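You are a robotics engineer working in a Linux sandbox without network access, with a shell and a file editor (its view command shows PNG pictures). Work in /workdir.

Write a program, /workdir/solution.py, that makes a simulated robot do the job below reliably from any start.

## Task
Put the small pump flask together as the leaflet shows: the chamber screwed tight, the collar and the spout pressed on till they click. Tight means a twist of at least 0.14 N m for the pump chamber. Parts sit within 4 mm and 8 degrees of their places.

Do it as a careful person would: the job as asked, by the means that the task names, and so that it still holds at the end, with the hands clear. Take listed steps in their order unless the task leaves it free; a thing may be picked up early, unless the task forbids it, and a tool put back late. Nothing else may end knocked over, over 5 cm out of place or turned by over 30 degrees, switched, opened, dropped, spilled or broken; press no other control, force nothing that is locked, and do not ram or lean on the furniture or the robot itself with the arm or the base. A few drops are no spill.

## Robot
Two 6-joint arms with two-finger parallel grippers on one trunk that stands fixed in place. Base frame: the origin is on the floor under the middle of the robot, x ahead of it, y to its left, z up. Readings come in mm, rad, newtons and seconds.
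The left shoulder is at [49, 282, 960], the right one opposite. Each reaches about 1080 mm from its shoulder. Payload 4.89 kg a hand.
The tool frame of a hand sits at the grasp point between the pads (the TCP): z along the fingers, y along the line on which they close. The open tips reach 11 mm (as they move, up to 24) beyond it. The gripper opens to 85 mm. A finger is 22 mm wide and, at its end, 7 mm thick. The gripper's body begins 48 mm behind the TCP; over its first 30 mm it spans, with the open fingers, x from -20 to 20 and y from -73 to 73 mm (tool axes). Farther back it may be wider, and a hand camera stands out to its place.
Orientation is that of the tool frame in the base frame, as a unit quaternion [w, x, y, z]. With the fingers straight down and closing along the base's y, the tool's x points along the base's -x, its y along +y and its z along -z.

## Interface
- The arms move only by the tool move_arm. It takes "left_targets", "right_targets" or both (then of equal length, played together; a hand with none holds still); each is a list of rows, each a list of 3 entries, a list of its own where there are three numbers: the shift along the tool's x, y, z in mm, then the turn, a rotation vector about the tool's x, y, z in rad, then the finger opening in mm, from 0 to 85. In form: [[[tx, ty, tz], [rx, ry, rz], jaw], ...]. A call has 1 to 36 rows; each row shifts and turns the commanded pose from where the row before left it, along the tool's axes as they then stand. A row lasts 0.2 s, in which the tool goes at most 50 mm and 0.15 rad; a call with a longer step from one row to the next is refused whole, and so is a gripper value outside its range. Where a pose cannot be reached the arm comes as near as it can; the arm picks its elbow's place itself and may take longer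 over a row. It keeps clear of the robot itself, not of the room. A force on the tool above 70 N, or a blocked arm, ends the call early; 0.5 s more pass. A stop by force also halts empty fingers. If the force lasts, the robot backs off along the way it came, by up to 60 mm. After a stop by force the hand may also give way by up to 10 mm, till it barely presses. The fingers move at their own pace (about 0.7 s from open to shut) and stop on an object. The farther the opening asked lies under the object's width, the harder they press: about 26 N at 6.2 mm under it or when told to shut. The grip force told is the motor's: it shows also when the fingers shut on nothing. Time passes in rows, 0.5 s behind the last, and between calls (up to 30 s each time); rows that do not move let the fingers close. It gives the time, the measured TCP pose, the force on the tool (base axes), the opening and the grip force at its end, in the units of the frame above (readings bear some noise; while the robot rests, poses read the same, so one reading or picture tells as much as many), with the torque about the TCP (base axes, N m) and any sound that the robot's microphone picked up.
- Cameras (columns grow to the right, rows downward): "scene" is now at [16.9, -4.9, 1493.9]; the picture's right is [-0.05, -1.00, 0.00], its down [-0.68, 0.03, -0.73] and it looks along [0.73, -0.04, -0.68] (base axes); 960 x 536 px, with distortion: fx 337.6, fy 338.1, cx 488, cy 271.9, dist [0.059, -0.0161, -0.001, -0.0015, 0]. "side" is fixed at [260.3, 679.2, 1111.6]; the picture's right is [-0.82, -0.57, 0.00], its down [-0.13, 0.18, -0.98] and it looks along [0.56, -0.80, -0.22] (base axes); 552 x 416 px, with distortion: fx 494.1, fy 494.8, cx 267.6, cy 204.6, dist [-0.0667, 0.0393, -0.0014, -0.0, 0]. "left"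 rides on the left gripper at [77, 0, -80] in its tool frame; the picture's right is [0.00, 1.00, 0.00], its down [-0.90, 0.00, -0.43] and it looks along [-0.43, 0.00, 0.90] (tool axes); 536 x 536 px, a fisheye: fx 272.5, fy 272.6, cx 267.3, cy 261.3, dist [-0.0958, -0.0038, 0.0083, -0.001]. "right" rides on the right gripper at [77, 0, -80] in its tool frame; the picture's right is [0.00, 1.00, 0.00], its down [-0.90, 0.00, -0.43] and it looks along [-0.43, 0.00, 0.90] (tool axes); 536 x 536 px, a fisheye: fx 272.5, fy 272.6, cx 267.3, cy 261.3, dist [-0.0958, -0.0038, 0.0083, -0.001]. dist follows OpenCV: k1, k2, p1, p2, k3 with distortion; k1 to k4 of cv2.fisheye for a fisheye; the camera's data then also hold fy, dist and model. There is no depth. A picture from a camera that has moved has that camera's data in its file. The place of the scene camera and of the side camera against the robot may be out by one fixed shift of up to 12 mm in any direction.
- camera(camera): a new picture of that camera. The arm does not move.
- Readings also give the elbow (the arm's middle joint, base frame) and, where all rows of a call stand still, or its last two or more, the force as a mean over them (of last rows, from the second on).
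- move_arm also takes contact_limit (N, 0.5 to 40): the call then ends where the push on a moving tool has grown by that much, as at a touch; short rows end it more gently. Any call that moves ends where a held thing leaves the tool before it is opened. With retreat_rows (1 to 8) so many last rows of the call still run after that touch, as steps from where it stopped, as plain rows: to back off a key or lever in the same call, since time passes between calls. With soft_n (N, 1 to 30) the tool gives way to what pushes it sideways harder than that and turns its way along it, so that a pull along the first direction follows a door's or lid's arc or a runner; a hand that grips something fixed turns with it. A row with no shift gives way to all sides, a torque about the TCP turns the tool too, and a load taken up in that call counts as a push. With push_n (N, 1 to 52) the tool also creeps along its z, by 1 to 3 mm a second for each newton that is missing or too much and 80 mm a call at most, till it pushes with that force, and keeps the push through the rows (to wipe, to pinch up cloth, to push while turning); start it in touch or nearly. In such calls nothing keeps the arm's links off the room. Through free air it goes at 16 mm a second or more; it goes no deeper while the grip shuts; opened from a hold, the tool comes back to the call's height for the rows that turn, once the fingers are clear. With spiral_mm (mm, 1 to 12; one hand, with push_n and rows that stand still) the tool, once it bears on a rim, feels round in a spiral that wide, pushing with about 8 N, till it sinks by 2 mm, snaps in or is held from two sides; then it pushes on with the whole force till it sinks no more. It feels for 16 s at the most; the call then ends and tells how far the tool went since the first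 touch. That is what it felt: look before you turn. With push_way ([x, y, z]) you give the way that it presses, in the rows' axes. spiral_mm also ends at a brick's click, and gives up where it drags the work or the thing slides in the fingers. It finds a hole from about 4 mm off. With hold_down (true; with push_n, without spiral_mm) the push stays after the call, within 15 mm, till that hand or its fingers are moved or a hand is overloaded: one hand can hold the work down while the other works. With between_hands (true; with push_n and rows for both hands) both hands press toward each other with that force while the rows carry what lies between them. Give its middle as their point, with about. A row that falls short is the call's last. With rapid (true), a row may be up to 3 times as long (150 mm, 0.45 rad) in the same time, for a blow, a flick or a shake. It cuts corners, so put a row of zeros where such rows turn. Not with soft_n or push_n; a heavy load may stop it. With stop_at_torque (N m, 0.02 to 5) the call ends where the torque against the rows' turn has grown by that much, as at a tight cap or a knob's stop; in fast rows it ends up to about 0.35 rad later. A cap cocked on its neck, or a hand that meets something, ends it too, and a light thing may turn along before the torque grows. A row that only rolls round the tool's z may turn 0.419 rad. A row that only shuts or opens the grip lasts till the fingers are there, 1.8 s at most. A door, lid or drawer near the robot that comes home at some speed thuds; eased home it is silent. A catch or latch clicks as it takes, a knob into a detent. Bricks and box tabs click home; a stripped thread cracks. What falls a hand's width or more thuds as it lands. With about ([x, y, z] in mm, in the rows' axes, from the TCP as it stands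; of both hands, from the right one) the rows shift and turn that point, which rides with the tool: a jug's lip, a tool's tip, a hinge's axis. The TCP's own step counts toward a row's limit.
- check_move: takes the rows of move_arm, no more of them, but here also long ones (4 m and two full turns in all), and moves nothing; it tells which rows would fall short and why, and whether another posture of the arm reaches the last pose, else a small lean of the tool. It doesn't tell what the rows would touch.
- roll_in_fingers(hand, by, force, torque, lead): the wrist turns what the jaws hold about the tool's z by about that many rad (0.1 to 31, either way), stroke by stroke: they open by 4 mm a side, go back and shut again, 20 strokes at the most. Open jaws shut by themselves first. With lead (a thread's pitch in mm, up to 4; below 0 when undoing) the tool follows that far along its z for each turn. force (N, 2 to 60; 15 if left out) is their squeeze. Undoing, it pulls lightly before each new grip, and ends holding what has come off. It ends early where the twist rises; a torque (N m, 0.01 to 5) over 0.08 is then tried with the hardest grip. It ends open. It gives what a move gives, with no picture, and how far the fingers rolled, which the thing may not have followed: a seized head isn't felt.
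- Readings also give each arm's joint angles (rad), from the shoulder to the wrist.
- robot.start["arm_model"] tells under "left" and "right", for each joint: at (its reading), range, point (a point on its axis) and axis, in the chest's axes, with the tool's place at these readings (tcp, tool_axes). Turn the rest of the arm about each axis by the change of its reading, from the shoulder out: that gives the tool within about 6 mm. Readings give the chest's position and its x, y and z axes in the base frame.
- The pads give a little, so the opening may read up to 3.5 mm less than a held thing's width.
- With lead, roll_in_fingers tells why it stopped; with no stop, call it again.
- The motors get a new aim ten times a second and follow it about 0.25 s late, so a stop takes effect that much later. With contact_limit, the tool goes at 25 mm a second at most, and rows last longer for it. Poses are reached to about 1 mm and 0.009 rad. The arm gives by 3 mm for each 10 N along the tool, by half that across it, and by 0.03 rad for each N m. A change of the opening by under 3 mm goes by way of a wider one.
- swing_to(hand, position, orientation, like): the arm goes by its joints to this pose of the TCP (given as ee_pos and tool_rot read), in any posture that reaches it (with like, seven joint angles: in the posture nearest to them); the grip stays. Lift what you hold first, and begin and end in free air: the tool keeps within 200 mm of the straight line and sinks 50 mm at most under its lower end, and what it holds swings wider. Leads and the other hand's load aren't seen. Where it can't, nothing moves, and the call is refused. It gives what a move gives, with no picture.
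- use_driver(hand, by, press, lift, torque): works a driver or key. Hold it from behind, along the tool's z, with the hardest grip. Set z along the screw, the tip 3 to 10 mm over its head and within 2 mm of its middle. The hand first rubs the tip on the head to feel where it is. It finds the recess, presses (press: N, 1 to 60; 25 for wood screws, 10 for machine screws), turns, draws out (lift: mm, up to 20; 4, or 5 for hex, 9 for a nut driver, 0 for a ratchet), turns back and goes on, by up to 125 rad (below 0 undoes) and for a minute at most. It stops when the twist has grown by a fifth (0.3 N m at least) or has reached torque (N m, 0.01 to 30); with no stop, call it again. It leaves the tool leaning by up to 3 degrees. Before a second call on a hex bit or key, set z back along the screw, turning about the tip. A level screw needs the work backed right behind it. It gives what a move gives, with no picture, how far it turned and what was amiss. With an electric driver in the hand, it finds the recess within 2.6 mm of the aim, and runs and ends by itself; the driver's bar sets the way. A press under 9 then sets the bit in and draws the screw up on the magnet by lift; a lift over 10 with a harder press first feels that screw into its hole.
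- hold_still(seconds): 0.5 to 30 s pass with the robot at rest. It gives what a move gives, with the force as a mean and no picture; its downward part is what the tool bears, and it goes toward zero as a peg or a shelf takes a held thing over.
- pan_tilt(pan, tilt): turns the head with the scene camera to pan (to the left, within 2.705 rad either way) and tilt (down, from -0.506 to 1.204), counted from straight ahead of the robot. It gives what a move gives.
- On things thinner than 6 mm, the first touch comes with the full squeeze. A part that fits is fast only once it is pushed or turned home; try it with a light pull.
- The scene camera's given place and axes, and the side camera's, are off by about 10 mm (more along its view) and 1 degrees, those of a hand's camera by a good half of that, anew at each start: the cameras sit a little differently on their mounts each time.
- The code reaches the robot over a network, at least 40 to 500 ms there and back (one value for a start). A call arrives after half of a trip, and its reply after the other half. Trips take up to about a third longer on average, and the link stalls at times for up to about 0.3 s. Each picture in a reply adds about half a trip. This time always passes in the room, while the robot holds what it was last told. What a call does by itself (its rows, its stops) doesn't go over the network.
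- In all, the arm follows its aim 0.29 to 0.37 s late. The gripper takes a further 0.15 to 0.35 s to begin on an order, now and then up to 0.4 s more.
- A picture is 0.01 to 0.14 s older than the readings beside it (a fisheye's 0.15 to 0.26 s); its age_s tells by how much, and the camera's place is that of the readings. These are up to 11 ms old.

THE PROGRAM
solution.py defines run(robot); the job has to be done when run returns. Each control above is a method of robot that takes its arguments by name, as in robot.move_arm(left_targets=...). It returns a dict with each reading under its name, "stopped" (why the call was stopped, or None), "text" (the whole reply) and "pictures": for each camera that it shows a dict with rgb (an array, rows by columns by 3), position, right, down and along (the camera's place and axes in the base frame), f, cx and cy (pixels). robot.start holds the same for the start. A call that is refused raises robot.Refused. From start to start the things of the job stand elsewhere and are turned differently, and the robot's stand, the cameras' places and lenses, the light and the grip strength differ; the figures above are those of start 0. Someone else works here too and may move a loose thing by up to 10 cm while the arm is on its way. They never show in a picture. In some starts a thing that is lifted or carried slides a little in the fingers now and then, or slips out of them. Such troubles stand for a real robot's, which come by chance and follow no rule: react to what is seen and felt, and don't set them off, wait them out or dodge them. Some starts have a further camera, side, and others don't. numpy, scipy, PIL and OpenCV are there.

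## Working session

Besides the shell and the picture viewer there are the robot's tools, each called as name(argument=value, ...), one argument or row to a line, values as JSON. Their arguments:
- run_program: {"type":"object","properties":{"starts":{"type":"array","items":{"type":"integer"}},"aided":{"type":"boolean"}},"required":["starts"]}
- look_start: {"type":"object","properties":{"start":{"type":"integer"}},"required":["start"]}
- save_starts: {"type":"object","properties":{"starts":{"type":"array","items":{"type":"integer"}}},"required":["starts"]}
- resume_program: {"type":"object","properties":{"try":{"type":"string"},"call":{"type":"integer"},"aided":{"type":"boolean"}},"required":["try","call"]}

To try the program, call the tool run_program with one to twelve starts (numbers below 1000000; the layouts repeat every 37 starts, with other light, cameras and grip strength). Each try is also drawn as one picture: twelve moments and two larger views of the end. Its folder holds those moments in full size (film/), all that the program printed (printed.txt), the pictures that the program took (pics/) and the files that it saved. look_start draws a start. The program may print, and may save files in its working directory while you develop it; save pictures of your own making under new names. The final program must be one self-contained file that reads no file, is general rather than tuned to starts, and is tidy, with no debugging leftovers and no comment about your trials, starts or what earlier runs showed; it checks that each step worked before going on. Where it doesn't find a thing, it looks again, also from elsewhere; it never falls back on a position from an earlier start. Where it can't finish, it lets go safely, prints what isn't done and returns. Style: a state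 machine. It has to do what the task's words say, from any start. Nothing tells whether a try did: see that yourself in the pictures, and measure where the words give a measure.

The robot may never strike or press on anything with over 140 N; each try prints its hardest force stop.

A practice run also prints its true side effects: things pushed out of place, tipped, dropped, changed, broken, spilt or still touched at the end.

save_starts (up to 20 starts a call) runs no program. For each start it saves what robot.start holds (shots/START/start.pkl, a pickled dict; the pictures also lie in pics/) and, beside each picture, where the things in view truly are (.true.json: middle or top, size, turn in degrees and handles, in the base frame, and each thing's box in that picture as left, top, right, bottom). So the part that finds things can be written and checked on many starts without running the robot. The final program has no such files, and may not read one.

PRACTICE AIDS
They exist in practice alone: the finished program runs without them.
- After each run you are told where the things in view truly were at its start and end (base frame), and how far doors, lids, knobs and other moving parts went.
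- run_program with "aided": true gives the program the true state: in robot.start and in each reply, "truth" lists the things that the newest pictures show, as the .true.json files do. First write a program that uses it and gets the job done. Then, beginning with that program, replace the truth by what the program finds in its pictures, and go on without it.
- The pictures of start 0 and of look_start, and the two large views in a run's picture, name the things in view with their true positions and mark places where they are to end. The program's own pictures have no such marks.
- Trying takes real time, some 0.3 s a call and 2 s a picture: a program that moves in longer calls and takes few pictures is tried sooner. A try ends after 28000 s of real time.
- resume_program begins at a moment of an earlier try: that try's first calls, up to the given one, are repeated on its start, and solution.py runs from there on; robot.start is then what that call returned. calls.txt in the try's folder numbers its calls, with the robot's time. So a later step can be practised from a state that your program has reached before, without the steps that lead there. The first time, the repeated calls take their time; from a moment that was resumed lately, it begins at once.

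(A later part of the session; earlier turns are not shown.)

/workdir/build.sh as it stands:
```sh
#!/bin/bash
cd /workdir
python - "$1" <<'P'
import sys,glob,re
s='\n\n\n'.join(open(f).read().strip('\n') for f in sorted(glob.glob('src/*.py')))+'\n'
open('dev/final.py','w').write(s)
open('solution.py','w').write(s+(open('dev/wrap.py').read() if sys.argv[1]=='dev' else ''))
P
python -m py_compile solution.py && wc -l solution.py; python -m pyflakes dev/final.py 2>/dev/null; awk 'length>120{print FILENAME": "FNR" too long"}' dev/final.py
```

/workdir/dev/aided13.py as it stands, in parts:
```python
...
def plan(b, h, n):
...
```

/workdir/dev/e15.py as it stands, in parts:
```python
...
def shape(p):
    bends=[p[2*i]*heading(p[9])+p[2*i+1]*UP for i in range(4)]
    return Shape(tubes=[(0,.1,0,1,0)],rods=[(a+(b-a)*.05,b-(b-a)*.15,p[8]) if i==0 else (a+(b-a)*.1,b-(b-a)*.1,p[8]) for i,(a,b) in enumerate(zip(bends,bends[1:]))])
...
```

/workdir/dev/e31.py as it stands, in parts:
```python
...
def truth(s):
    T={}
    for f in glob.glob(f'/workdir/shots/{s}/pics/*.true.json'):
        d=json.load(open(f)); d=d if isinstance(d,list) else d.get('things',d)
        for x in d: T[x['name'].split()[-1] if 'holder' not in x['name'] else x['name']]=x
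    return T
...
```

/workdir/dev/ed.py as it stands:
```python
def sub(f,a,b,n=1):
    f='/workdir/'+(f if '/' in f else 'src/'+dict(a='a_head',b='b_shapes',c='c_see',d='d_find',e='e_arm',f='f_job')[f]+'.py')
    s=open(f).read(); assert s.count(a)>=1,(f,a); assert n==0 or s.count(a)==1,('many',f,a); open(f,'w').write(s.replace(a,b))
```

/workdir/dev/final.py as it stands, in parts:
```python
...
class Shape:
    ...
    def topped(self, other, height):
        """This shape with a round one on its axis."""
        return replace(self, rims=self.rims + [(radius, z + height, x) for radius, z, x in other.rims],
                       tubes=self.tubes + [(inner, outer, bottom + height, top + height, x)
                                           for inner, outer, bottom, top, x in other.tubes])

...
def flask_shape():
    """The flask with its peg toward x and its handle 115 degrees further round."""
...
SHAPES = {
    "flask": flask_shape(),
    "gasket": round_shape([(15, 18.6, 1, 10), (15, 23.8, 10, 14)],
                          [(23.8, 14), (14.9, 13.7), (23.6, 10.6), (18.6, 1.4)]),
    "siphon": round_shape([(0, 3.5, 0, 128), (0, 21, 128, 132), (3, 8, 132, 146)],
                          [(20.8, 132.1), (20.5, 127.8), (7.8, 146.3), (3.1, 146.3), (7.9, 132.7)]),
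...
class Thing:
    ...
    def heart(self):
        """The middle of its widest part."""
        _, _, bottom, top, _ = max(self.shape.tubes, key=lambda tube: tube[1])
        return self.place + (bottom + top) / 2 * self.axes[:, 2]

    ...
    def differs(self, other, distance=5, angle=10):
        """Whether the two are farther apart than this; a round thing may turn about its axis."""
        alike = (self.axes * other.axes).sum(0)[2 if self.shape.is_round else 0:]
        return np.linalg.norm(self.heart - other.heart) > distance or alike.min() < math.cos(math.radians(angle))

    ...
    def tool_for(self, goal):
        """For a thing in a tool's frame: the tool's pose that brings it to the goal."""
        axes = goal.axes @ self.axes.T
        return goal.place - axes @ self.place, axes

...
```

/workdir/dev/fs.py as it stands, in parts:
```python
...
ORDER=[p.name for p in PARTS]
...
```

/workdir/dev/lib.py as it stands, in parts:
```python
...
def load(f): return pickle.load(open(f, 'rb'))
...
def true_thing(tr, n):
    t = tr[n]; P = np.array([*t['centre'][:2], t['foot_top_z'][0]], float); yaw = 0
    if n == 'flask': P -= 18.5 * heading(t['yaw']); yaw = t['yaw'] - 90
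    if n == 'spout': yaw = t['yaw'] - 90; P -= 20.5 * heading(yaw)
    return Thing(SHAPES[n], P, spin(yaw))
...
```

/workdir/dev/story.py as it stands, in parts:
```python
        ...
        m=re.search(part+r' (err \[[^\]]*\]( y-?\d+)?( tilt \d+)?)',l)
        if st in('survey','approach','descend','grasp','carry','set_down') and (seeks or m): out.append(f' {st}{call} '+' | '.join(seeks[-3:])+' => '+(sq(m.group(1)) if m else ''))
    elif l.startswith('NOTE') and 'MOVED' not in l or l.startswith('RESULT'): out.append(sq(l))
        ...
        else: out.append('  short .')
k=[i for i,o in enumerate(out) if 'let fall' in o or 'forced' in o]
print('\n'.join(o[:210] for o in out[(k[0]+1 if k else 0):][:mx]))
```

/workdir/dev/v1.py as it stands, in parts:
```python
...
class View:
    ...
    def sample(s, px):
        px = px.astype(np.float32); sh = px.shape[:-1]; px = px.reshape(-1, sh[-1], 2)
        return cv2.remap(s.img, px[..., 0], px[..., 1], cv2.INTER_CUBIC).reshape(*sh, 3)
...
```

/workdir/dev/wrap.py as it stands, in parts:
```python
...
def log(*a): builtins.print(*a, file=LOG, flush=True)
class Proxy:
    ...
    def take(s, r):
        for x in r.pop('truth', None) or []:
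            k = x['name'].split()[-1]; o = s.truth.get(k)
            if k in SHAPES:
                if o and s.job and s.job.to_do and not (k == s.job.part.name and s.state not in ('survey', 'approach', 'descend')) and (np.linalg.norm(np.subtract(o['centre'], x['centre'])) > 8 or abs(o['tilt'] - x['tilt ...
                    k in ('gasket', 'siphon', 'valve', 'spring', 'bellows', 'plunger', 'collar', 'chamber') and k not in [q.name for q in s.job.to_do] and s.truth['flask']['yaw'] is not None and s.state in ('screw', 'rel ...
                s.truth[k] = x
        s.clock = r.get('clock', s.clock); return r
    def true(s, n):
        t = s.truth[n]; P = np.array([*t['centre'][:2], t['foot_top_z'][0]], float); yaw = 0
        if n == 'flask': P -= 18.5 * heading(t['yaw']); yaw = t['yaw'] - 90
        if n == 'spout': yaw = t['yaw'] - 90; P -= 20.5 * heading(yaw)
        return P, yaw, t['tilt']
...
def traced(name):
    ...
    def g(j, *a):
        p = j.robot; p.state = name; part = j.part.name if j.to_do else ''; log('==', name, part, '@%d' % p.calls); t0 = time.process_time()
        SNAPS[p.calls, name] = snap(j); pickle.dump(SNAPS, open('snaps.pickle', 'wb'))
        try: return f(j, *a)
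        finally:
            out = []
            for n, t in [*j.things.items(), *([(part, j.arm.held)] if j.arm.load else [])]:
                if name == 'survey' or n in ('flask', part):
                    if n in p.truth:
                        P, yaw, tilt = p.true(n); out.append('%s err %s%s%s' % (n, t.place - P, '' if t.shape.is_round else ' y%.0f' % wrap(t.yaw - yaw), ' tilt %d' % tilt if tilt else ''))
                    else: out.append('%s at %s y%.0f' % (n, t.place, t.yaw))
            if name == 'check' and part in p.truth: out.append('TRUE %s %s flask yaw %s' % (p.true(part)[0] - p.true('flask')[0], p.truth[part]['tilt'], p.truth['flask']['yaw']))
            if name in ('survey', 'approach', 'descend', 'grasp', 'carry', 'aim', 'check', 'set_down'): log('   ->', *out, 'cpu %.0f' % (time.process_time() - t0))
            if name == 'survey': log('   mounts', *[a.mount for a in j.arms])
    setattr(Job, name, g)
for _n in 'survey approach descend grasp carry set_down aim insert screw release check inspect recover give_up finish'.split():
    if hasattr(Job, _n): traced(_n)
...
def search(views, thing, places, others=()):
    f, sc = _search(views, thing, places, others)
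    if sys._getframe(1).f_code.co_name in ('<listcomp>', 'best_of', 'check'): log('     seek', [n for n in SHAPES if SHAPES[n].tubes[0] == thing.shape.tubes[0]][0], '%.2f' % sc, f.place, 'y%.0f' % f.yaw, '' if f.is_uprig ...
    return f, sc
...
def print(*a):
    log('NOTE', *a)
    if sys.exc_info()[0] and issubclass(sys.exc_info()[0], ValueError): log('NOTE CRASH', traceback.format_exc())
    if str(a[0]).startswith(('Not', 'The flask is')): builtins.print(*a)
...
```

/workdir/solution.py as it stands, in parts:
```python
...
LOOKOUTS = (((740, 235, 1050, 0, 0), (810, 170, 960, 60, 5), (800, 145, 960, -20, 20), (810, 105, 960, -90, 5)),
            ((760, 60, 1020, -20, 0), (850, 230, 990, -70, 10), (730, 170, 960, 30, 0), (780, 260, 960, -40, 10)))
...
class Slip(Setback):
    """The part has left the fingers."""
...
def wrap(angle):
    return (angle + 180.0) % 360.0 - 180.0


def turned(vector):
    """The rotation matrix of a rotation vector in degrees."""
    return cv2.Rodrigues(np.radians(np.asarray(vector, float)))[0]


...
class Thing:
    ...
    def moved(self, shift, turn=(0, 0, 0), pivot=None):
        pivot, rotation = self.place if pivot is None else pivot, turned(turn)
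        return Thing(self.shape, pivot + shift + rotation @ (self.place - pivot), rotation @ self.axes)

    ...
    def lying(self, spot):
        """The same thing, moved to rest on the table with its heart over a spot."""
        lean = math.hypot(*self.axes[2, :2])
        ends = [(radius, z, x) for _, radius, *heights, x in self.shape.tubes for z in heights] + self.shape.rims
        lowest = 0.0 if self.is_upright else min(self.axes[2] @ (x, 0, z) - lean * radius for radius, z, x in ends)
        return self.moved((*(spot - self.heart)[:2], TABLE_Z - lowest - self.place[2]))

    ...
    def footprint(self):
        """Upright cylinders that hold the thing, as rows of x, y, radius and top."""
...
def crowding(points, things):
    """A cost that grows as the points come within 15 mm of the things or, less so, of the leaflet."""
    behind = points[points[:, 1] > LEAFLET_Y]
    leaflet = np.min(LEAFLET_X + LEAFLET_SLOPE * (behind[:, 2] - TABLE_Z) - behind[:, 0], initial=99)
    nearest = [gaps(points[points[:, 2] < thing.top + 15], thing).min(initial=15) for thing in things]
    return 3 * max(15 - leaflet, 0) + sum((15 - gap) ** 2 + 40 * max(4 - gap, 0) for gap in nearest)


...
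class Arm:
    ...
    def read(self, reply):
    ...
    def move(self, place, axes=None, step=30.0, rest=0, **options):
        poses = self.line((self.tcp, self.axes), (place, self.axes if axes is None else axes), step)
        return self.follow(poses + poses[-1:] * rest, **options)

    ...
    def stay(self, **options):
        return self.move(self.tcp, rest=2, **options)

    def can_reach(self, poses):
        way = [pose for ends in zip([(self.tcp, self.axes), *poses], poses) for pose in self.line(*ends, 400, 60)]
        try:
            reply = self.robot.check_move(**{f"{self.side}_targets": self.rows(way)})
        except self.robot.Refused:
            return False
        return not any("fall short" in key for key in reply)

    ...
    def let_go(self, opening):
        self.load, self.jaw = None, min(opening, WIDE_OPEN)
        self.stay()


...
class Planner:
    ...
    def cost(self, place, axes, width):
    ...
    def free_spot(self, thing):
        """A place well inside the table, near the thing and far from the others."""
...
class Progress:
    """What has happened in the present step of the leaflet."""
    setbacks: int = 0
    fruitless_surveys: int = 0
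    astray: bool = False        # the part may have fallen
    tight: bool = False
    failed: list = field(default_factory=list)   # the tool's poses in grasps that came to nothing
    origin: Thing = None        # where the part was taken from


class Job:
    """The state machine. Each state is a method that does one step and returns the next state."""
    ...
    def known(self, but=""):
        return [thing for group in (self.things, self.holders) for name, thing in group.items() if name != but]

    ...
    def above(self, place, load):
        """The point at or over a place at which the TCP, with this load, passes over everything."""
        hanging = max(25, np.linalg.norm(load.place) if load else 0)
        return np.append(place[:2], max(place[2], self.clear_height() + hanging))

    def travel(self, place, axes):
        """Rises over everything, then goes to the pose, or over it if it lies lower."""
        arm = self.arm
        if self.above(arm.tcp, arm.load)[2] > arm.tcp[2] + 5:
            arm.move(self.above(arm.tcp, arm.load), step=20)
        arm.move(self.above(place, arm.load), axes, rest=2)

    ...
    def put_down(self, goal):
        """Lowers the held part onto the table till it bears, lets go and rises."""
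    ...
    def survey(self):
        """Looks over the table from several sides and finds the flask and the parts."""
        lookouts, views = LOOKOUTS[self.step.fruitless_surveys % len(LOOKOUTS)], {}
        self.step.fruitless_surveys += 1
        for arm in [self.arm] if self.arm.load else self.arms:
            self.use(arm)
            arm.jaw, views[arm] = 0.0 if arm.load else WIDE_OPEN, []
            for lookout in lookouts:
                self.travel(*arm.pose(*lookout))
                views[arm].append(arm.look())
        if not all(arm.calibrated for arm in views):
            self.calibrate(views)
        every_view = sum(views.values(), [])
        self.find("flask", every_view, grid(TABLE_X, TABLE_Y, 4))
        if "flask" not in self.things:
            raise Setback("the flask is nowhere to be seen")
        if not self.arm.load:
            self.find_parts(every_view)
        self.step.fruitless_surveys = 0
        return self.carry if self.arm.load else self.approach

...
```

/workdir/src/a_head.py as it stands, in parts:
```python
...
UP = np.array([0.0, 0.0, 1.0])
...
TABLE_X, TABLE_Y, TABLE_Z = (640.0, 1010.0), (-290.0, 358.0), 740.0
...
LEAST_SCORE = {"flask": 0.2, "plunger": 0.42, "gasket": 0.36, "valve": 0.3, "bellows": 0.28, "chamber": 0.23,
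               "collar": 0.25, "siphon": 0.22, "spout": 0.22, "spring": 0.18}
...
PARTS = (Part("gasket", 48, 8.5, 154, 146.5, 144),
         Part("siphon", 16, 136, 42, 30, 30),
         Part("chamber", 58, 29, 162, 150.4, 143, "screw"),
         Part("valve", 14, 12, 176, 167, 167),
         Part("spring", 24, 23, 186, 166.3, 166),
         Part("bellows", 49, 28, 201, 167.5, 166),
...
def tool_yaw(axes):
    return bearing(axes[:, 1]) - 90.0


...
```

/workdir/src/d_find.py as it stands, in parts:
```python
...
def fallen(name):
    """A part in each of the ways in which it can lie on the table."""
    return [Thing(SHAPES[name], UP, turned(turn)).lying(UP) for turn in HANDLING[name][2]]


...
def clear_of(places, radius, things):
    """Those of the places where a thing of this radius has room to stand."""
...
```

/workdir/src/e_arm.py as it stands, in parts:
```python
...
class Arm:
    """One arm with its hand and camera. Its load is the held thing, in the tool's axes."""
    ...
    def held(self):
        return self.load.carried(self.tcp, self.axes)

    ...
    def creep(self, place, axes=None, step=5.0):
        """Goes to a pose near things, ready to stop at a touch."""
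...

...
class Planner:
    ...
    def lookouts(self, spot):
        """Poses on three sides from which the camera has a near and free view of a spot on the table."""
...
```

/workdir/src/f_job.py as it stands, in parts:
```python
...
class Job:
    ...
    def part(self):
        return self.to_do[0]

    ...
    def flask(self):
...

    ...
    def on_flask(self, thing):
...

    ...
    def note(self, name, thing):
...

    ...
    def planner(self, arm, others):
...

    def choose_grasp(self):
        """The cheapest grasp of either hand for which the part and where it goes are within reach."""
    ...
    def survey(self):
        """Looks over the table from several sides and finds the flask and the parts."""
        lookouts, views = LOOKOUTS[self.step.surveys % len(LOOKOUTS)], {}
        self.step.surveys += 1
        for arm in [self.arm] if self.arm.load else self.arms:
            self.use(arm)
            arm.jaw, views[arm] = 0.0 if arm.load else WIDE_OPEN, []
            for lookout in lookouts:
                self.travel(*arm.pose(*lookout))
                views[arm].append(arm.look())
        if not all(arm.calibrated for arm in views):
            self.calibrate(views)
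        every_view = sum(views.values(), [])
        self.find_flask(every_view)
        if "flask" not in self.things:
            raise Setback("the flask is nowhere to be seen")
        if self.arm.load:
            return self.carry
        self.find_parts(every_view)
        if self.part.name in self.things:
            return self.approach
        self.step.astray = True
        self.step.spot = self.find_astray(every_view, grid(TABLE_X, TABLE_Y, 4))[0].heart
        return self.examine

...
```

```bash
cd /workdir; PYTHONPATH=dev python - <<'P'
from ed import sub
sub('f','''        if name in self.things and self.on_flask(self.things[name]):
            return self.approach
        if name not in self.things and self.step.at_flask:
            return self.inspect
        return self.examine if self.step.astray and self.step.spot is not None else self.survey
''','''        if name in self.things and self.on_flask(self.things[name]):
            return self.approach
        if self.step.spot is not None:
            return self.examine
        return self.inspect if self.step.origin else self.survey
''')
sub('f','''                if isinstance(trouble, Slip):
                    self.step.astray, self.step.spot = True, self.arm.tcp
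''','''                if isinstance(trouble, Slip):
                    self.note_slip()
''')
sub('f','''    def find_flask(self, views):''','''    def note_slip(self):
        over_flask = "flask" in self.things and math.dist(self.arm.tcp[:2], self.flask.place[:2]) < 60
        self.step.astray, self.step.spot = True, None if over_flask else self.arm.tcp

    def find_flask(self, views):''')
sub('f','''            return self.approach
        self.step.astray = True
        self.step.spot =''','''            return self.approach
        if self.step.origin and not self.step.astray:
            return self.inspect
        self.step.astray = True
        self.step.spot =''')
sub('f','''        if math.dist(found.heart[:2], spot[:2]) > 50:
            self.step.spot = found.heart
            raise''','''        self.step.spot = found.heart
        if math.dist(found.heart[:2], spot[:2]) > 50:
            raise''')
sub('f','''        arm, thing = self.arm, self.things[self.part.name]
        place, axes = self.plan.load.tool_for(thing)
        arm.creep(place + 30 * UP, axes)''','''        arm, thing = self.arm, self.things.pop(self.part.name)
        place, axes = self.plan.load.tool_for(thing)
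        arm.creep(place + 30 * UP, axes)''')
sub('f','''        self.step.origin = self.things.pop(self.part.name)
''','''        self.step.origin = thing
''')
sub('f','''            return arm.held.place[2] - TABLE_Z - part.bears

''','''            return arm.held.place[2] - TABLE_Z - part.bears

        self.step.astray, self.step.spot = False, None
''')
sub('f','''        least = LEAST_SCORE[part.name]
''','''        least = LEAST_SCORE[part.name] * (1.4 if self.step.astray else 1)
''')
sub('f','''            if score > least and not found.differs(raised, 12, 30):''','''            if score > least * (1 + len(self.step.failed) / 4) and not found.differs(raised, 12, 30):''')
sub('f','MOST_SETBACKS = 9','MOST_SETBACKS = 12')
sub('f','''    spot: np.ndarray = None     # where it is likely to lie, if it is astray
''','''    spot: np.ndarray = None     # where it is likely to lie after a fall or a change of grasp
''')
P
cat dev/sc.py | head -20; python dev/sc.py 022
```

```text
import re,glob,sys,collections
R=collections.defaultdict(list)
for f in sorted(sum([glob.glob(f'runs/{a}*/log.txt') for a in sys.argv[1:]],[])):
    st=None
    for l in open(f):
        if l.startswith('=='): st=l.split()[1]
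        if l.startswith('     seek'):
            a=l.split()
            if 'axis' not in l: R[a[1],st].append(float(a[2]))
for n in 'flask gasket siphon chamber valve spring bellows plunger collar spout'.split():
    print(n,' | '.join('%s %s'%(s,' '.join('%d'%(100*x) for x in sorted(R[n,s])[:5])) for s in('survey','approach','descend','carry','aim','check') if R[n,s]))
flask survey 17 31 31 31 32 | carry 28 31 31 31 32 | aim 24 25 27 28 28 | check 25 27 28 28 28
gasket survey 56 59 59 61 62 | approach 57 71 72 73 73 | descend 61 62 63 67 68 | check 68 69 69 72 73
siphon survey 38 43 45 49 55 | approach 27 28 28 30 30 | descend 28 30 31 33 33 | check 26 33 44 44 45
chamber survey 35 36 38 39 40 | approach 39 41 44 48 48 | descend 11 40 45 47 52 | check 43 46 47 47 47
valve survey 50 50 50 50 53 | approach 59 60 63 65 66 | descend 48 52 54 59 61 | check 80 81 82 85 85
spring survey 24 26 26 26 27 | approach 27 28 28 30 34 | descend 28 33 33 34 35 | check 30 32 35 36 37
bellows survey 44 44 46 46 46 | approach 45 50 51 51 52 | descend 7 44 44 45 45 | check 49 50 50 52 53
plunger survey 60 60 68 71 72 | approach 63 69 78 79 82 | descend 56 64 74 75 76 | check 59 62 62 67 69
collar survey 36 36 36 38 40 | approach 43 48 50 50 56 | descend 40 44 45 48 48 | check 30 30 34 38 38
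spout survey 21 22 22 22 23 | approach 36 38 39 39 41 | descend 30 35 38 41 44 | check 16 22 39 39 41
```

```bash
cd /workdir; PYTHONPATH=dev python - <<'P'
from ed import sub
sub('f','''        lookouts, views = LOOKOUTS[self.step.surveys % len(LOOKOUTS)], {}
        self.step.surveys += 1
''','''        lookouts, views = LOOKOUTS[self.step.fruitless_surveys % len(LOOKOUTS)], {}
        self.step.fruitless_surveys += 1
''')
sub('f','''    surveys: int = 0
''','''    fruitless_surveys: int = 0
''')
sub('f','''        if self.part.name in self.things:
            return self.approach
        if self.step.origin and''','''        if self.part.name in self.things:
            self.step.fruitless_surveys = 0
            return self.approach
        if self.step.origin and''')
s=open('dev/wrap.py').read()
s=s.replace("'survey approach descend grasp","'survey examine approach descend grasp")
s=s.replace("if name in ('survey', 'approach', 'descend', 'grasp', 'carry'","if name in ('survey', 'examine', 'approach', 'descend', 'grasp', 'carry'")
s=s.replace("in ('<listcomp>', 'best_of', 'check')","in ('<listcomp>', 'best_of', 'check', 'find', 'confirm', 'find_astray')")
s=s.replace("s.state not in ('survey', 'approach', 'descend')","s.state not in ('survey', 'approach', 'descend', 'none')")
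s=s.replace("            if name == 'check' and part","            if name == 'examine' and part in p.truth: out.append('TRUE %s tilt %s' % (p.truth[part]['centre'], p.truth[part]['tilt']))\n            if name == 'check' and part")
open('dev/wrap.py','w').write(s)
s=open('dev/story.py').read()
s=s.replace("st in('survey',","st in('survey','examine',").replace("seeks[-3:]","seeks[-4:]").replace("+(sq(m.group(1)) if m else ''))","+(sq(m.group(1)) if m else '')+(' '+l[l.index('TRUE'):] if 'TRUE' in l else ''))").replace("o[:210]","o[:330]")
open('dev/story.py','w').write(s)
P
cat falls.sh
cat > dev/falls.py <<'P'


# ======================================== practice of recoveries (development only)
import random
DROPPED, FIRST, FOOLED = {}, {}, set()
_carry, _approach, _survey, _examine, _run = Job.carry, Job.approach, Job.survey, Job.examine, run
def next_part(j, word):
    n = j.part.name; log('RESULT', n, word, 'setbacks', j.step.setbacks, DROPPED.get(n)); builtins.print(n, word, j.step.setbacks, end='; ')
    j.to_do.pop(0); j.step = Progress(); return j.approach if j.to_do else j.finish
def approach(j):
    if not FIRST:
        random.seed(int(j.things['flask'].place[0] * 1000)); FIRST.update(j.things)
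        pick = random.sample(WHICH, min(COUNT, len(WHICH))); j.to_do = sorted([p for p in j.to_do if p.name in pick], key=lambda p: {'valve': 1, 'siphon': 2}.get(p.name, 0))
    return _approach(j)
def survey(j):
    if j.step.fruitless_surveys >= 1 and FIRST: return next_part(j, 'NOTFOUND')
    return _survey(j)
def examine(j):
    n = j.part.name
    try: nxt = _examine(j)
    finally:
        t = j.robot.truth.get(n)
        if t and DROPPED.get(n) == '?': DROPPED[n] = (t['centre'], t['tilt'])
    t = j.things[n]
    if FOOL and n not in FOOLED and n in ('chamber', 'bellows', 'collar', 'plunger', 'spout') and not abs(t.axes[2, 2]) > 0.9:
        FOOLED.add(n); log('NOTE fooled'); j.things[n] = t.moved(0, 180 * (t.axes[:, 0] if n == 'spout' else UP), t.place + t.axes @ ((20, 0, 11) if n == 'spout' else (0, 0, t.shape.height / 2)))
    return nxt
def carry(j):
    a, n = j.arm, j.part.name
    if n not in DROPPED and (not j.plan.goal or n == 'spout'):
        DROPPED[n] = '?'; pl = j.planner(a, j.known()); turn = random.uniform(*TILTS)
        if LAY:
            pose = a.held.moved(0, turn * a.axes[:, 1]); spot = pl.free_spot(pose)
            goals = [pose.moved(0, (0, 0, k)).lying(spot).moved(LAY * UP) for k in range(0, 360, 20)]
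            goals.sort(key=lambda g: pl.cost(*a.load.tool_for(g), j.part.width) + crowding(g.footprint[:, (0, 1, 3)], j.known()) + random.uniform(0, 10))
            for g in goals:
                place, axes = a.load.tool_for(g)
                if a.can_reach([(j.above(place, a.load), axes), (place, axes)]): break
            j.travel(place, axes); a.move(place, axes, step=5, contact_limit=3)
        else:
            a.move(j.above(a.tcp, a.load), step=20); a.move(a.tcp, a.axes @ turned((random.uniform(-10, 10), turn, 0)))
        a.let_go(a.opening + 14); a.move(a.tcp + 70 * UP, step=8); a.jaw = 0.0; a.stay(); raise Slip('let fall')
    return _carry(j)
def aim(j):
    a, n = j.arm, j.part.name; t = j.robot.truth[n]; P = j.robot.true(n)[0]
    word = 'OK' if t['tilt'] < 8 and np.linalg.norm(a.held.place - P) < 6 else 'BAD tilt %d err %s' % (t['tilt'], (a.held.place - P).round(1))
    j.put_down(FIRST[n]); return next_part(j, word)
def give_up(j):
    if j.arm.load: j.put_down(j.step.origin)
    j.arm.let_go(j.arm.opening + 9); j.arm.move(j.arm.tcp + 50 * UP); return next_part(j, 'GAVEUP')
def run(robot):
    Job.carry, Job.approach, Job.survey, Job.examine, Job.aim, Job.give_up, Job.MOST_SETBACKS = carry, approach, survey, examine, aim, give_up, 7
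    _run(robot)
P
cat > falls.sh <<'P'
#!/bin/bash
# falls.sh COUNT "names" "lo,hi turn" LAY(mm, 0 = drop from carry height) FOOL
cd /workdir; ./build.sh dev
cat dev/falls.py >> solution.py
echo "COUNT, WHICH, TILTS, LAY, FOOL = $1, '$2'.split(), ($3), $4, $5" >> solution.py
python -m py_compile solution.py
P
./falls.sh 9 "gasket siphon chamber valve spring bellows plunger collar spout" "80,85" 8 1
```

```text
#!/bin/bash
# falls.sh COUNT "names" "lo,hi"
cd /workdir; ./build.sh dev; cat dev/falls.py >> solution.py
echo "COUNT, WHICH, TILTS, RESEAT = $1, '$2'.split(), ($3), [$4]" >> solution.py; python -m py_compile solution.py
1594 solution.py
```

```bash
cd /workdir; export OMP_NUM_THREADS=1; cat > dev/e55.py <<'P'
exec(open('/workdir/dev/fs.py').read())
exec(open('src/e_arm.py').read()); exec(open('src/f_job.py').read())
import random
class R:
    Refused=KeyError
    start={f'{h}_{k}':v for h in('left','right') for k,v in dict(tool_rot=[0,0,1,0],ee_pos=[600,0,1060],ft_force=[0,0,0],torque=[0,0,0],gripper_width=85).items()}
Arm.can_reach=lambda s,w:True; Job.use=lambda s,a:setattr(s,'arm',a)
random.seed(1)
for run in ('022_start44','022_start50'):
  T=load(sorted(glob.glob(f'runs/{run}/*.pkl'))[7])['truth']
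  for k,part in enumerate(PARTS):
    for pose in fallen(part.name):
        j=Job(R); j.to_do=list(PARTS[k:])
        for n in ['flask']+ORDER[k:]: j.note(n,true_thing(T,n))
        for q in PARTS[:k]: j.flask_shape=j.flask_shape.topped(SHAPES[q.name],q.seat)
        j.flask.shape=j.flask_shape
        P=j.things.pop(part.name).place
        while True:
            c=clear_of(P*(1,1,0)+np.array([random.gauss(0,30),random.gauss(0,30),0]),30,j.known())
            if len(c): break
        t=pose.moved(0,(0,0,random.uniform(0,360))).lying(c[0]); out=[]; t0=time.time()
        L=j.planner(j.arms[int(P[1]>0)],j.known()).lookouts(t.heart)
        for it in range(6):
            j.things[part.name]=t
            try: g=j.choose_grasp()
            except Setback as e: out.append(str(e)); break
            pl,ax=g.load.tool_for(t); out.append('%s y%.0f p%.0f c%.0f'%(g.arm.side[0],wrap(tool_yaw(ax)),math.degrees(math.asin(-ax[2,0])),g.cost))
            if not g.goal: break
            t=g.goal
        print(part.name,'%.0f'%math.degrees(math.acos(pose.axes[2,2])),c[0][:2].round(),[int(p[2]-740) for p,a in L],' | '.join(out),'%.0fs'%(time.time()-t0))
P
python dev/e55.py
```

```text
gasket 180 [757.  51.] [75, 75, 75] l y120 p-62 c73 | l y90 p20 c185 | l y-30 p20 c168 | l y-30 p20 c168 | l y-30 p20 c168 | l y-30 p20 c168 12s
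siphon 82 [956. 210.] [196, 196, 196] l y11 p20 c343 | l y-109 p20 c200 | l y131 p-55 c46 1s
chamber 90 [936. 136.] [144, 144, 144] l y-22 p20 c647 | l y68 p-55 c23 | l y-18 p20 c35 1s
chamber 180 [884. 144.] [99, 99, 144] l y-180 p-62 c86 | l y60 p-55 c21 | l y-22 p20 c33 5s
valve 90 [771. 247.] [75, 75, 75] l y-136 p20 c183 | l y164 p-62 c41 1s
valve 180 [688. 292.] [75, 75, 75] l y150 p-62 c56 | l y30 p-55 c46 6s
spring 90 [ 758. -121.] [84, 84, 84] r y119 p-0 c185 | r y-151 p-55 c11 | r y26 p20 c32 3s
bellows 90 [ 835. -171.] [90, 90, 90] r y-148 p-55 c17 | r y25 p20 c32 1s
plunger 104 [ 812. -248.] [75, 75, 75] r y-178 p-55 c14 | r y16 p20 c31 1s
plunger 180 [ 762. -213.] [75, 75, 75] r y-180 p-62 c69 | r y90 p-55 c14 | r y17 p20 c29 6s
collar 90 [ 947. -227.] [75, 75, 75] r y62 p20 c210 | r y-88 p-55 c22 | r y15 p20 c33 1s
collar 180 [ 893. -211.] [75, 75, 75] r y150 p-62 c83 | r y-60 p-55 c18 | r y17 p20 c30 4s
spout 90 [763.  -9.] [75, 75, 75] l y93 p-55 c61 | l y-87 p20 c40 3s
spout 90 [793. -68.] [75, 75, 75] r y-128 p-55 c58 | r y82 p20 c39 3s
spout 180 [779. -32.] [75, 75, 75] r y-74 p-62 c766 | r y106 p-55 c59 | l y-44 p20 c37 4s
gasket 180 [670.   2.] [75, 75, 75] r y-120 p-62 c65 | r y-30 p20 c180 | r y-30 p20 c180 | r y-30 p20 c180 | r y-30 p20 c180 | r y-30 p20 c180 12s
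siphon 82 [798. 259.] [196, 196, 196] l y97 p20 c196 | l y127 p-62 c45 1s
chamber 90 [827. 118.] [99, 99, 189] l y84 p-55 c25 | l y-15 p20 c37 1s
chamber 180 [811. 127.] [99, 99, 144] l y120 p-55 c92 | l y90 p-55 c21 | l y-11 p20 c34 5s
valve 90 [657. 170.] [75, 75, 75] l y2 p20 c175 | l y32 p-55 c47 2s
valve 180 [741. 138.] [75, 75, 75] l y120 p-62 c66 | l y30 p-55 c47 6s
spring 90 [ 745. -147.] [84, 84, 84] r y-173 p-55 c12 | r y24 p20 c32 2s
bellows 90 [ 837. -147.] [90, 90, 90] r y20 p20 c186 | r y-40 p-55 c17 | r y24 p20 c31 2s
plunger 104 [ 794. -275.] [75, 75, 75] r y-108 p20 c180 | r y-168 p-55 c7 | r y17 p20 c29 2s
plunger 180 [ 732. -248.] [75, 75, 75] r y-150 p-62 c66 | r y90 p-55 c14 | r y17 p20 c29 6s
collar 90 [ 873. -198.] [75, 75, 75] r y-136 p-55 c17 | r y16 p20 c31 1s
collar 180 [ 869. -251.] [75, 75, 75] r y-150 p-62 c73 | r y90 p-55 c14 | r y17 p20 c29 5s
spout 90 [750.   4.] [75, 75, 165] l y120 p-55 c56 | l y-90 p20 c40 3s
spout 90 [782. -56.] [165, 75, 75] r y17 p20 c184 | r y-43 p-55 c58 | r y77 p20 c38 3s
spout 180 [757. -36.] [75, 75, 75] r y-147 p-62 c72 | r y93 p-55 c57 | r y-27 p20 c38 5s
```

run_program(
  starts=[87,93],
  aided=true,
)

```text
start 87: the program ran to its end; ended at 3844 s after 1160 calls; force stops 0; side effects: none; picture: runs/023_start87/film.png
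truly, at the start (base frame, mm): small pump flask middle [864.0, -1.0, 817.0], turned -85.0 degrees; neck gasket middle [695.0, 84.0, 747.0], turned -109.0 degrees; short siphon middle [883.0, 260.0, 827.0], turned -108.0 degrees; air valve middle [729.0, 192.0, 756.0], turned -103.0 degrees; pump spring middle [748.0, -92.0, 757.0], turned -73.0 degrees; pump bellows middle [866.0, -135.0, 760.0], turned -78.0 degrees; red plunger middle [767.0, -247.0, 752.0], turned -97.0 degrees; pump chamber middle [885.0, 133.0, 764.0], turned -95.0 degrees; top collar middle [894.0, -229.0, 751.0], turned -94.0 degrees; flask spout middle [748.0, 6.0, 751.0], turned 179.0 degrees; wooden valve holder middle [729.0, 192.0, 748.0], turned -103.0 degrees; new seal middle [780.0, 440.0, 744.0], turned 180.0 degrees; wooden siphon holder middle [883.0, 260.0, 770.0], turned -108.0 degrees; black thumb nut middle [745.0, 530.0, 747.0], turned 180.0 degrees
truly, at the end (base frame, mm): small pump flask middle [865.0, -1.0, 817.0], turned -86.0 degrees; neck gasket middle [694.0, 83.0, 747.0], turned 39.0 degrees; short siphon middle [867.0, 166.0, 760.0], turned -19.0 degrees; air valve middle [679.0, 137.0, 749.0], turned 63.0 degrees; pump spring middle [747.0, -95.0, 757.0], turned 130.0 degrees; pump bellows middle [1009.0, -173.0, 765.0], turned 144.0 degrees; red plunger middle [747.0, -242.0, 752.0], turned -106.0 degrees; pump chamber middle [890.0, 132.0, 764.0], turned 35.0 degrees; top collar middle [894.0, -228.0, 751.0], turned -108.0 degrees; flask spout middle [686.0, -22.0, 750.0], turned -163.0 degrees; wooden valve holder middle [715.0, 191.0, 748.0], turned -97.0 degrees; new seal middle [780.0, 440.0, 744.0], turned 180.0 degrees; black thumb nut middle [745.0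, 530.0, 747.0], turned 180.0 degrees; wooden siphon holder middle [883.0, 260.0, 770.0], turned -108.0 degrees
gasket OK 1; chamber BAD tilt 180 err [0.1 0.4 0.4] 3; spring BAD tilt 0 err [116.2 111.3 192.1] 4; bellows GAVEUP 8; plunger GAVEUP 8; collar BAD tilt 0 err [-28.8 246.6 198. ] 1; spout GAVEUP 8; valve BAD tilt 0 err [ 135.2 -174.4  190.1] 4; siphon BAD tilt 0 err [-140.1 -179.7  215.8] 1; The flask is together.

start 93: the program ran to its end; ended at 3429 s after 1107 calls; force stops 0; side effects: none; picture: runs/023_start93/film.png
truly, at the start (base frame, mm): small pump flask middle [872.0, -5.0, 817.0], turned -84.0 degrees; neck gasket middle [755.0, 74.0, 747.0], turned -95.0 degrees; short siphon middle [856.0, 257.0, 827.0], turned -124.0 degrees; air valve middle [700.0, 201.0, 756.0], turned -113.0 degrees; pump spring middle [721.0, -144.0, 757.0], turned -62.0 degrees; pump bellows middle [825.0, -182.0, 760.0], turned -74.0 degrees; red plunger middle [743.0, -233.0, 752.0], turned -61.0 degrees; pump chamber middle [853.0, 131.0, 764.0], turned -56.0 degrees; top collar middle [953.0, -212.0, 751.0], turned -121.0 degrees; flask spout middle [703.0, -5.0, 751.0], turned 172.0 degrees; wooden valve holder middle [700.0, 201.0, 748.0], turned -113.0 degrees
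truly, at the end (base frame, mm): small pump flask middle [871.0, -8.0, 817.0], turned -80.0 degrees; neck gasket middle [754.0, 74.0, 747.0], turned 54.0 degrees; short siphon middle [784.0, 93.0, 753.0], turned 15.0 degrees; air valve middle [700.0, 202.0, 756.0], turned -110.0 degrees; pump spring middle [718.0, -145.0, 757.0], turned -40.0 degrees; pump bellows middle [826.0, -183.0, 760.0], turned -53.0 degrees; red plunger middle [732.0, -266.0, 752.0], turned -66.0 degrees; pump chamber middle [853.0, 131.0, 764.0], turned 27.0 degrees; top collar middle [909.0, -128.0, 751.0], turned -118.0 degrees; flask spout middle [690.0, -31.0, 750.0], turned -43.0 degrees; wooden valve holder middle [700.0, 202.0, 748.0], turned -113.0 degrees; new seal middle [780.0, 440.0, 744.0], turned 180.0 degrees; black thumb nut middle [745.0, 530.0, 747.0], turned 180.0 degrees; wooden siphon holder middle [856.0, 257.0, 770.0], turned -124.0 degrees
gasket OK 1; chamber BAD tilt 180 err [-0.5 -0.2 -0.1] 3; spring OK 3; bellows OK 2; plunger GAVEUP 8; collar OK 4; spout GAVEUP 8; valve OK 1; siphon GAVEUP 8; The flask is together.
```

```bash
cd /workdir; for p in gasket chamber spring bellows plunger collar; do echo "#### $p"; python dev/story.py 023_start87 $p 26; done 2>&1 | cut -c1-300
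```

```text
#### gasket
 examine@39 0.58 [723.5 106.9 740. ] y-0 | 0.34 [730.3 106.2 754. ] y180 axis [0. -0. -1.] => err [0.5 -0.1 0. ] TRUE [723.0, 107.0, 747.0] tilt 0 cpu 1
plan left [719. 110.7 768.6] y-40 p20 cost 34
 approach@51 0.69 [723.4 107.6 740. ] y-0 => err [0.4 0.6 0. ]
 descend@55 0.67 [723. 107.3 740. ] y-0 => err [-0. 0.3 0. ]
  grip w46.9
 grasp@57  => err [-0.1 0.1 0. ]
 carry@63  => err [0.4 -0.2 0.5] tilt 2
RESULT gasket OK setbacks 1 ([723.0, 107.0, 747.0], 0)
#### chamber
 examine@94 0.11 [805.7 160.4 740. ] y-0 | 0.47 [818.4 148.2 769.1] y129 axis [-0.6 0.8 0. ] | 0.14 [803.7 163. 789. ] y180 axis [0. -0. -1.] => err [15.4 -18.8 38.1] tilt 90 TRUE [803.0, 167.0, 769.0] tilt 90 cpu 6
NOTE fooled
plan left [810.9 157.6 782.3] y-51 p0 cost 203 goal [833.7 168.3 769.1] y-171 [-1. -0.2 0. ]
 approach@107  => err [-15.4 19.4 38.1] tilt 90
 descend@110  => err [-15.4 19.4 38.1] tilt 90
  grip w57.7
 grasp@111  => err [-16.3 19.5 37.9] tilt 90
 carry@117  => err [-16.3 19.5 37.9] tilt 90
 set_down@117  => err [23.7 9.3 40.1] tilt 90
 examine@123 0.14 [811.6 163.8 740. ] y0 | 0.50 [834.2 163.5 769.1] y-171 axis [-1. -0.2 0. ] | 0.16 [811.5 163.4 789. ] y180 axis [0. -0. -1.] => err [24.2 4.5 40.1] tilt 90 TRUE [810.0, 159.0, 769.0] tilt 90 cpu 6
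plan left [787. 155.8 776.7] y-171 p-55 cost 20 goal [809.5 164.5 740. ] y-21 [-0. 0. 1.]
 approach@135  => err [24.2 4.5 40.1] tilt 90
 descend@139  => err [24.2 4.5 40.1] tilt 90
  grip w57.8
 grasp@140  => err [27.4 4.4 54.3] tilt 90
 carry@146  => err [27.4 4.4 54.3] tilt 90
 set_down@146  => err [-12.5 4.5 0. ] tilt 180
 examine@152 0.39 [822.1 160.1 740. ] y-0 | 0.25 [836. 145.7 769.1] y132 axis [-0.7 0.7 0. ] | 0.36 [822.6 160. 789. ] y180 axis [0. -0. -1.] => err [0.1 0.1 0. ] tilt 180 TRUE [822.0, 160.0, 764.0] tilt 180 cpu 5
plan left [817.2 161.8 787.3] y-19 p20 cost 36
 approach@164 0.43 [822.1 160.4 740. ] y-0 => err [0.1 0.4 0. ] tilt 180
 descend@168 0.46 [822.2 159.9 740. ] y-0 => err [0.2 -0.1 0. ] tilt 180
  grip w57.0
 grasp@170  => err [-0.2 0.2 -0.4] tilt 180
 carry@176  => err [0.1 0.4 0.4] tilt 180
RESULT chamber BAD tilt 180 err [0.1 0.4 0.4] setbacks 3 ([803.0, 167.0, 769.0], 90)
#### spring
 examine@208 0.14 [692.1 -124.5 740. ] y-0 | 0.22 [728.5 -124.8 751.8] y-176 axis [-1. -0.1 0. ] => err [-19.5 -32.8 11.8] TRUE [748.0, -92.0, 757.0] tilt 0 cpu 5
plan right [683.1 -127.9 765.1] y-176 p-55 cost 10 goal [712. -128. 740.] y34 [0. -0. 1.]
 approach@221  => err [-19.5 -32.8 11.8]
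 descend@224  => err [-19.5 -32.8 11.8]
  grip w23.4
 grasp@225  => err [-18.2 -32.7 71.3]
 carry@231  => err [-18.2 -32.7 71.3]
 set_down@231  => err [-36. -36. 0.]
 examine@237 0.38 [712.8 -127.2 740. ] y-0 | 0.23 [735.8 -135. 751.8] y159 axis [-0.9 0.4 0. ] => err [-35.2 -35.2 0. ] TRUE [748.0, -92.0, 757.0] tilt 0 cpu 4
plan right [706.7 -129.9 785.6] y24 p20 cost 31
 approach@249 0.40 [714.1 -127.2 740. ] y-0 => err [-33.9 -35.2 0. ]
 descend@253 0.41 [713.2 -127.2 740. ] y-0 => err [-34.8 -35.2 0. ]
  grip w24.0
 grasp@255  => err [-37.2 -37. 60. ]
 carry@261  => err [113.3 109.6 194.6]
NOTE spring: it slipped out of the fingers
 examine@268 0.21 [704.1 -126.5 740. ] y0 | 0.29 [728.3 -107.4 751.8] y-141 axis [-0.8 -0.6 0. ] => err [-19.7 -15.4 11.8] TRUE [748.0, -92.0, 757.0] tilt 0 cpu 5
plan right [692.9 -136.1 765.1] y-141 p-55 cost 11 goal [712. -128. 740.] y39 [0. 0. 1.]
 approach@279  => err [-19.7 -15.4 11.8]
 descend@283  => err [-19.7 -15.4 11.8]
  grip w23.3
 grasp@284  => err [-20.7 -15.1 71. ]
 carry@290  => err [-20.7 -15.1 71. ]
 set_down@290  => err [-36. -36. 0.]
 examine@296 0.43 [710.4 -127.3 740. ] y0 | 0.24 [697.3 -124.2 751.8] y-12 axis [1. -0.2 0. ] => err [-37.6 -35.3 0. ] TRUE [748.0, -92.0, 757.0] tilt 0 cpu 5
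plan right [704.3 -130.1 785.6] y24 p20 cost 31
#### bellows
 examine@351 0.17 [825.5 -162.9 740. ] y0 | 0.43 [833.8 -149. 764.5] y-123 axis [-0.5 -0.8 0. ] => err [-32.2 -14. 24.5] TRUE [866.0, -135.0, 760.0] tilt 0 cpu 5
NOTE fooled
plan right [831.6 -152.4 779.4] y57 p0 cost 204 goal [830.7 -138.7 764.5] y-123 [-0.5 -0.8 0. ]
 approach@363  => err [-54. -47.5 24.5]
 descend@366  => err [-54. -47.5 24.5]
  grip w48.4
 grasp@367  => err [-54.9 -47.6 84.4]
 carry@373  => err [-54.9 -47.6 84.4]
 set_down@373  => err [-35.3 -3.7 24.5]
 examine@379 0.20 [820.4 -153.8 740. ] y-0 | 0.43 [807.7 -171.2 764.5] y55 axis [0.6 0.8 0. ] => err [-58.3 -36.2 24.5] TRUE [866.0, -135.0, 760.0] tilt 0 cpu 5
plan right [828.2 -141.7 779.4] y55 p0 cost 204 goal [831.1 -139. 764.5] y-125 [-0.6 -0.8 0. ]
 approach@391  => err [-58.3 -36.2 24.5]
 descend@394  => err [-58.3 -36.2 24.5]
  grip w48.6
 grasp@395  => err [-58.9 -37.5 84.4]
 carry@401  => err [-58.9 -37.5 84.4]
 set_down@401  => err [-34.9 -4. 24.5]
 examine@407 0.20 [820.6 -150. 740. ] y0 | 0.47 [806. -168.5 764.5] y54 axis [0.6 0.8 0. ] => err [-60. -33.5 24.5] TRUE [866.0, -135.0, 760.0] tilt 0 cpu 5
plan right [827.2 -139.4 779.4] y54 p-0 cost 204 goal [831.5 -139.2 764.5] y-126 [-0.6 -0.8 0. ]
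 approach@419  => err [-60. -33.5 24.5]
 descend@422  => err [-60. -33.5 24.5]
  grip w48.9
 grasp@423  => err [-61. -34.3 83.6]
 carry@429  => err [-61. -34.3 83.6]
 set_down@429  => err [-34.5 -4.2 24.5]
 examine@435 0.20 [816.7 -149.5 740. ] y0 | 0.49 [802.8 -167.5 764.5] y52 axis [0.6 0.8 0. ] => err [-63.2 -32.5 24.5] TRUE [866.0, -135.0, 760.0] tilt 0 cpu 5
#### plunger
 examine@566 0.47 [683.3 -259.6 740. ] y-0 | 0.39 [665.5 -270.7 764.9] y-137 axis [0.7 0.7 -0.2] | 0.58 [678.9 -260.3 764.2] y180 axis [0. -0. -1.] => err [-88.1 -13.3 24.2] TRUE [767.0, -247.0, 752.0] tilt 0 cpu 5
plan right [666.9 -267.3 762.4] y-150 p-62 cost 59 goal [701. -221.1 763.8] y-120 [0.9 -0.5 0. ]
 approach@578  => err [-88.1 -13.3 24.2]
 descend@582  => err [-88.1 -13.3 24.2]
  grip w47.7
 grasp@583  => err [-88.1 -13.2 83.2]
 carry@589  => err [-88.1 -13.2 83.2]
 set_down@589  => err [-66. 25.9 23.8]
 examine@595 0.39 [744.9 -248. 740. ] y-0 | 0.28 [744.3 -246.7 764.9] y-5 axis [-1. 0.1 -0.2] | 0.59 [747.7 -247.6 764.2] y-180 axis [0. 0. -1.] => err [-19.3 -0.6 24.2] TRUE [767.0, -247.0, 752.0] tilt 0 cpu 5
plan right [735.7 -254.5 762.4] y-150 p-62 cost 62 goal [701. -221.1 763.8] y-120 [0.9 -0.5 0. ]
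 approach@607  => err [-19.3 -0.6 24.2]
 descend@611  => err [-19.3 -0.6 24.2]
  grip w47.4
 grasp@612  => err [-18.3 -0.5 84.4]
 carry@618  => err [-18.3 -0.5 84.4]
 set_down@618  => err [-66. 25.9 23.8]
 examine@624 0.38 [744.2 -248.2 740. ] y-0 | 0.27 [743.4 -245.8 764.9] y-2 axis [-1. 0. -0.2] | 0.58 [746.8 -247.6 764.2] y-180 axis [0. 0. -1.] => err [-20.2 -0.6 24.2] TRUE [767.0, -247.0, 752.0] tilt 0 cpu 5
plan right [734.8 -254.5 762.4] y-150 p-62 cost 62 goal [701. -221.1 763.8] y-120 [0.9 -0.5 0. ]
 approach@636  => err [-20.2 -0.6 24.2]
 descend@640  => err [-20.2 -0.6 24.2]
  grip w47.6
 grasp@641  => err [-18.5 -0.5 83.3]
 carry@647  => err [-18.5 -0.5 83.3]
 set_down@647  => err [-66. 25.9 23.8]
 examine@653 0.37 [748.2 -240.2 740. ] y-0 | 0.29 [742.4 -230.7 764.9] y111 axis [0.3 -0.9 -0.2] | 0.57 [751.2 -242.4 764.2] y-180 axis [0. 0. -1.] => err [-15.8 4.6 24.2] TRUE [767.0, -247.0, 752.0] tilt 0 cpu 5
plan right [739.2 -249.4 762.4] y-150 p-62 cost 63 goal [701. -221.1 763.8] y-120 [0.9 -0.5 0. ]
#### collar
plan right [887.5 -229.3 766.3] y13 p20 cost 38
 approach@758 0.59 [893.2 -228.6 740. ] y0 => err [-0.8 0.4 0. ]
 descend@762 0.57 [892.9 -228.5 740. ] y0 => err [-1.1 0.5 0. ]
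  grip w57.8
 grasp@764  => err [-1.4 2.5 61.2]
NOTE collar: it slipped out of the fingers
 examine@775 0.55 [898.1 -229.7 740. ] y0 | 0.18 [910.1 -235.8 769. ] y151 axis [-0.9 0.5 0. ] | 0.40 [898.7 -229.6 762.1] y-180 axis [0. 0. -1.] => err [4.1 -0.7 0. ] TRUE [894.0, -229.0, 751.0] tilt 0 cpu 5
plan right [893.1 -230.8 766.3] y13 p20 cost 38
 approach@786 0.59 [898.5 -229.6 740. ] y0 => err [4.5 -0.6 0. ]
 descend@790 0.57 [897.6 -229.7 740. ] y0 => err [3.6 -0.7 0. ]
  grip w57.4
 grasp@792  => err [4.1 -0.7 60. ]
 carry@798  => err [-28.8 246.6 198. ]
RESULT collar BAD tilt 0 err [-28.8 246.6 198. ] setbacks 1 ([894.0, -229.0, 751.0], 0)
```

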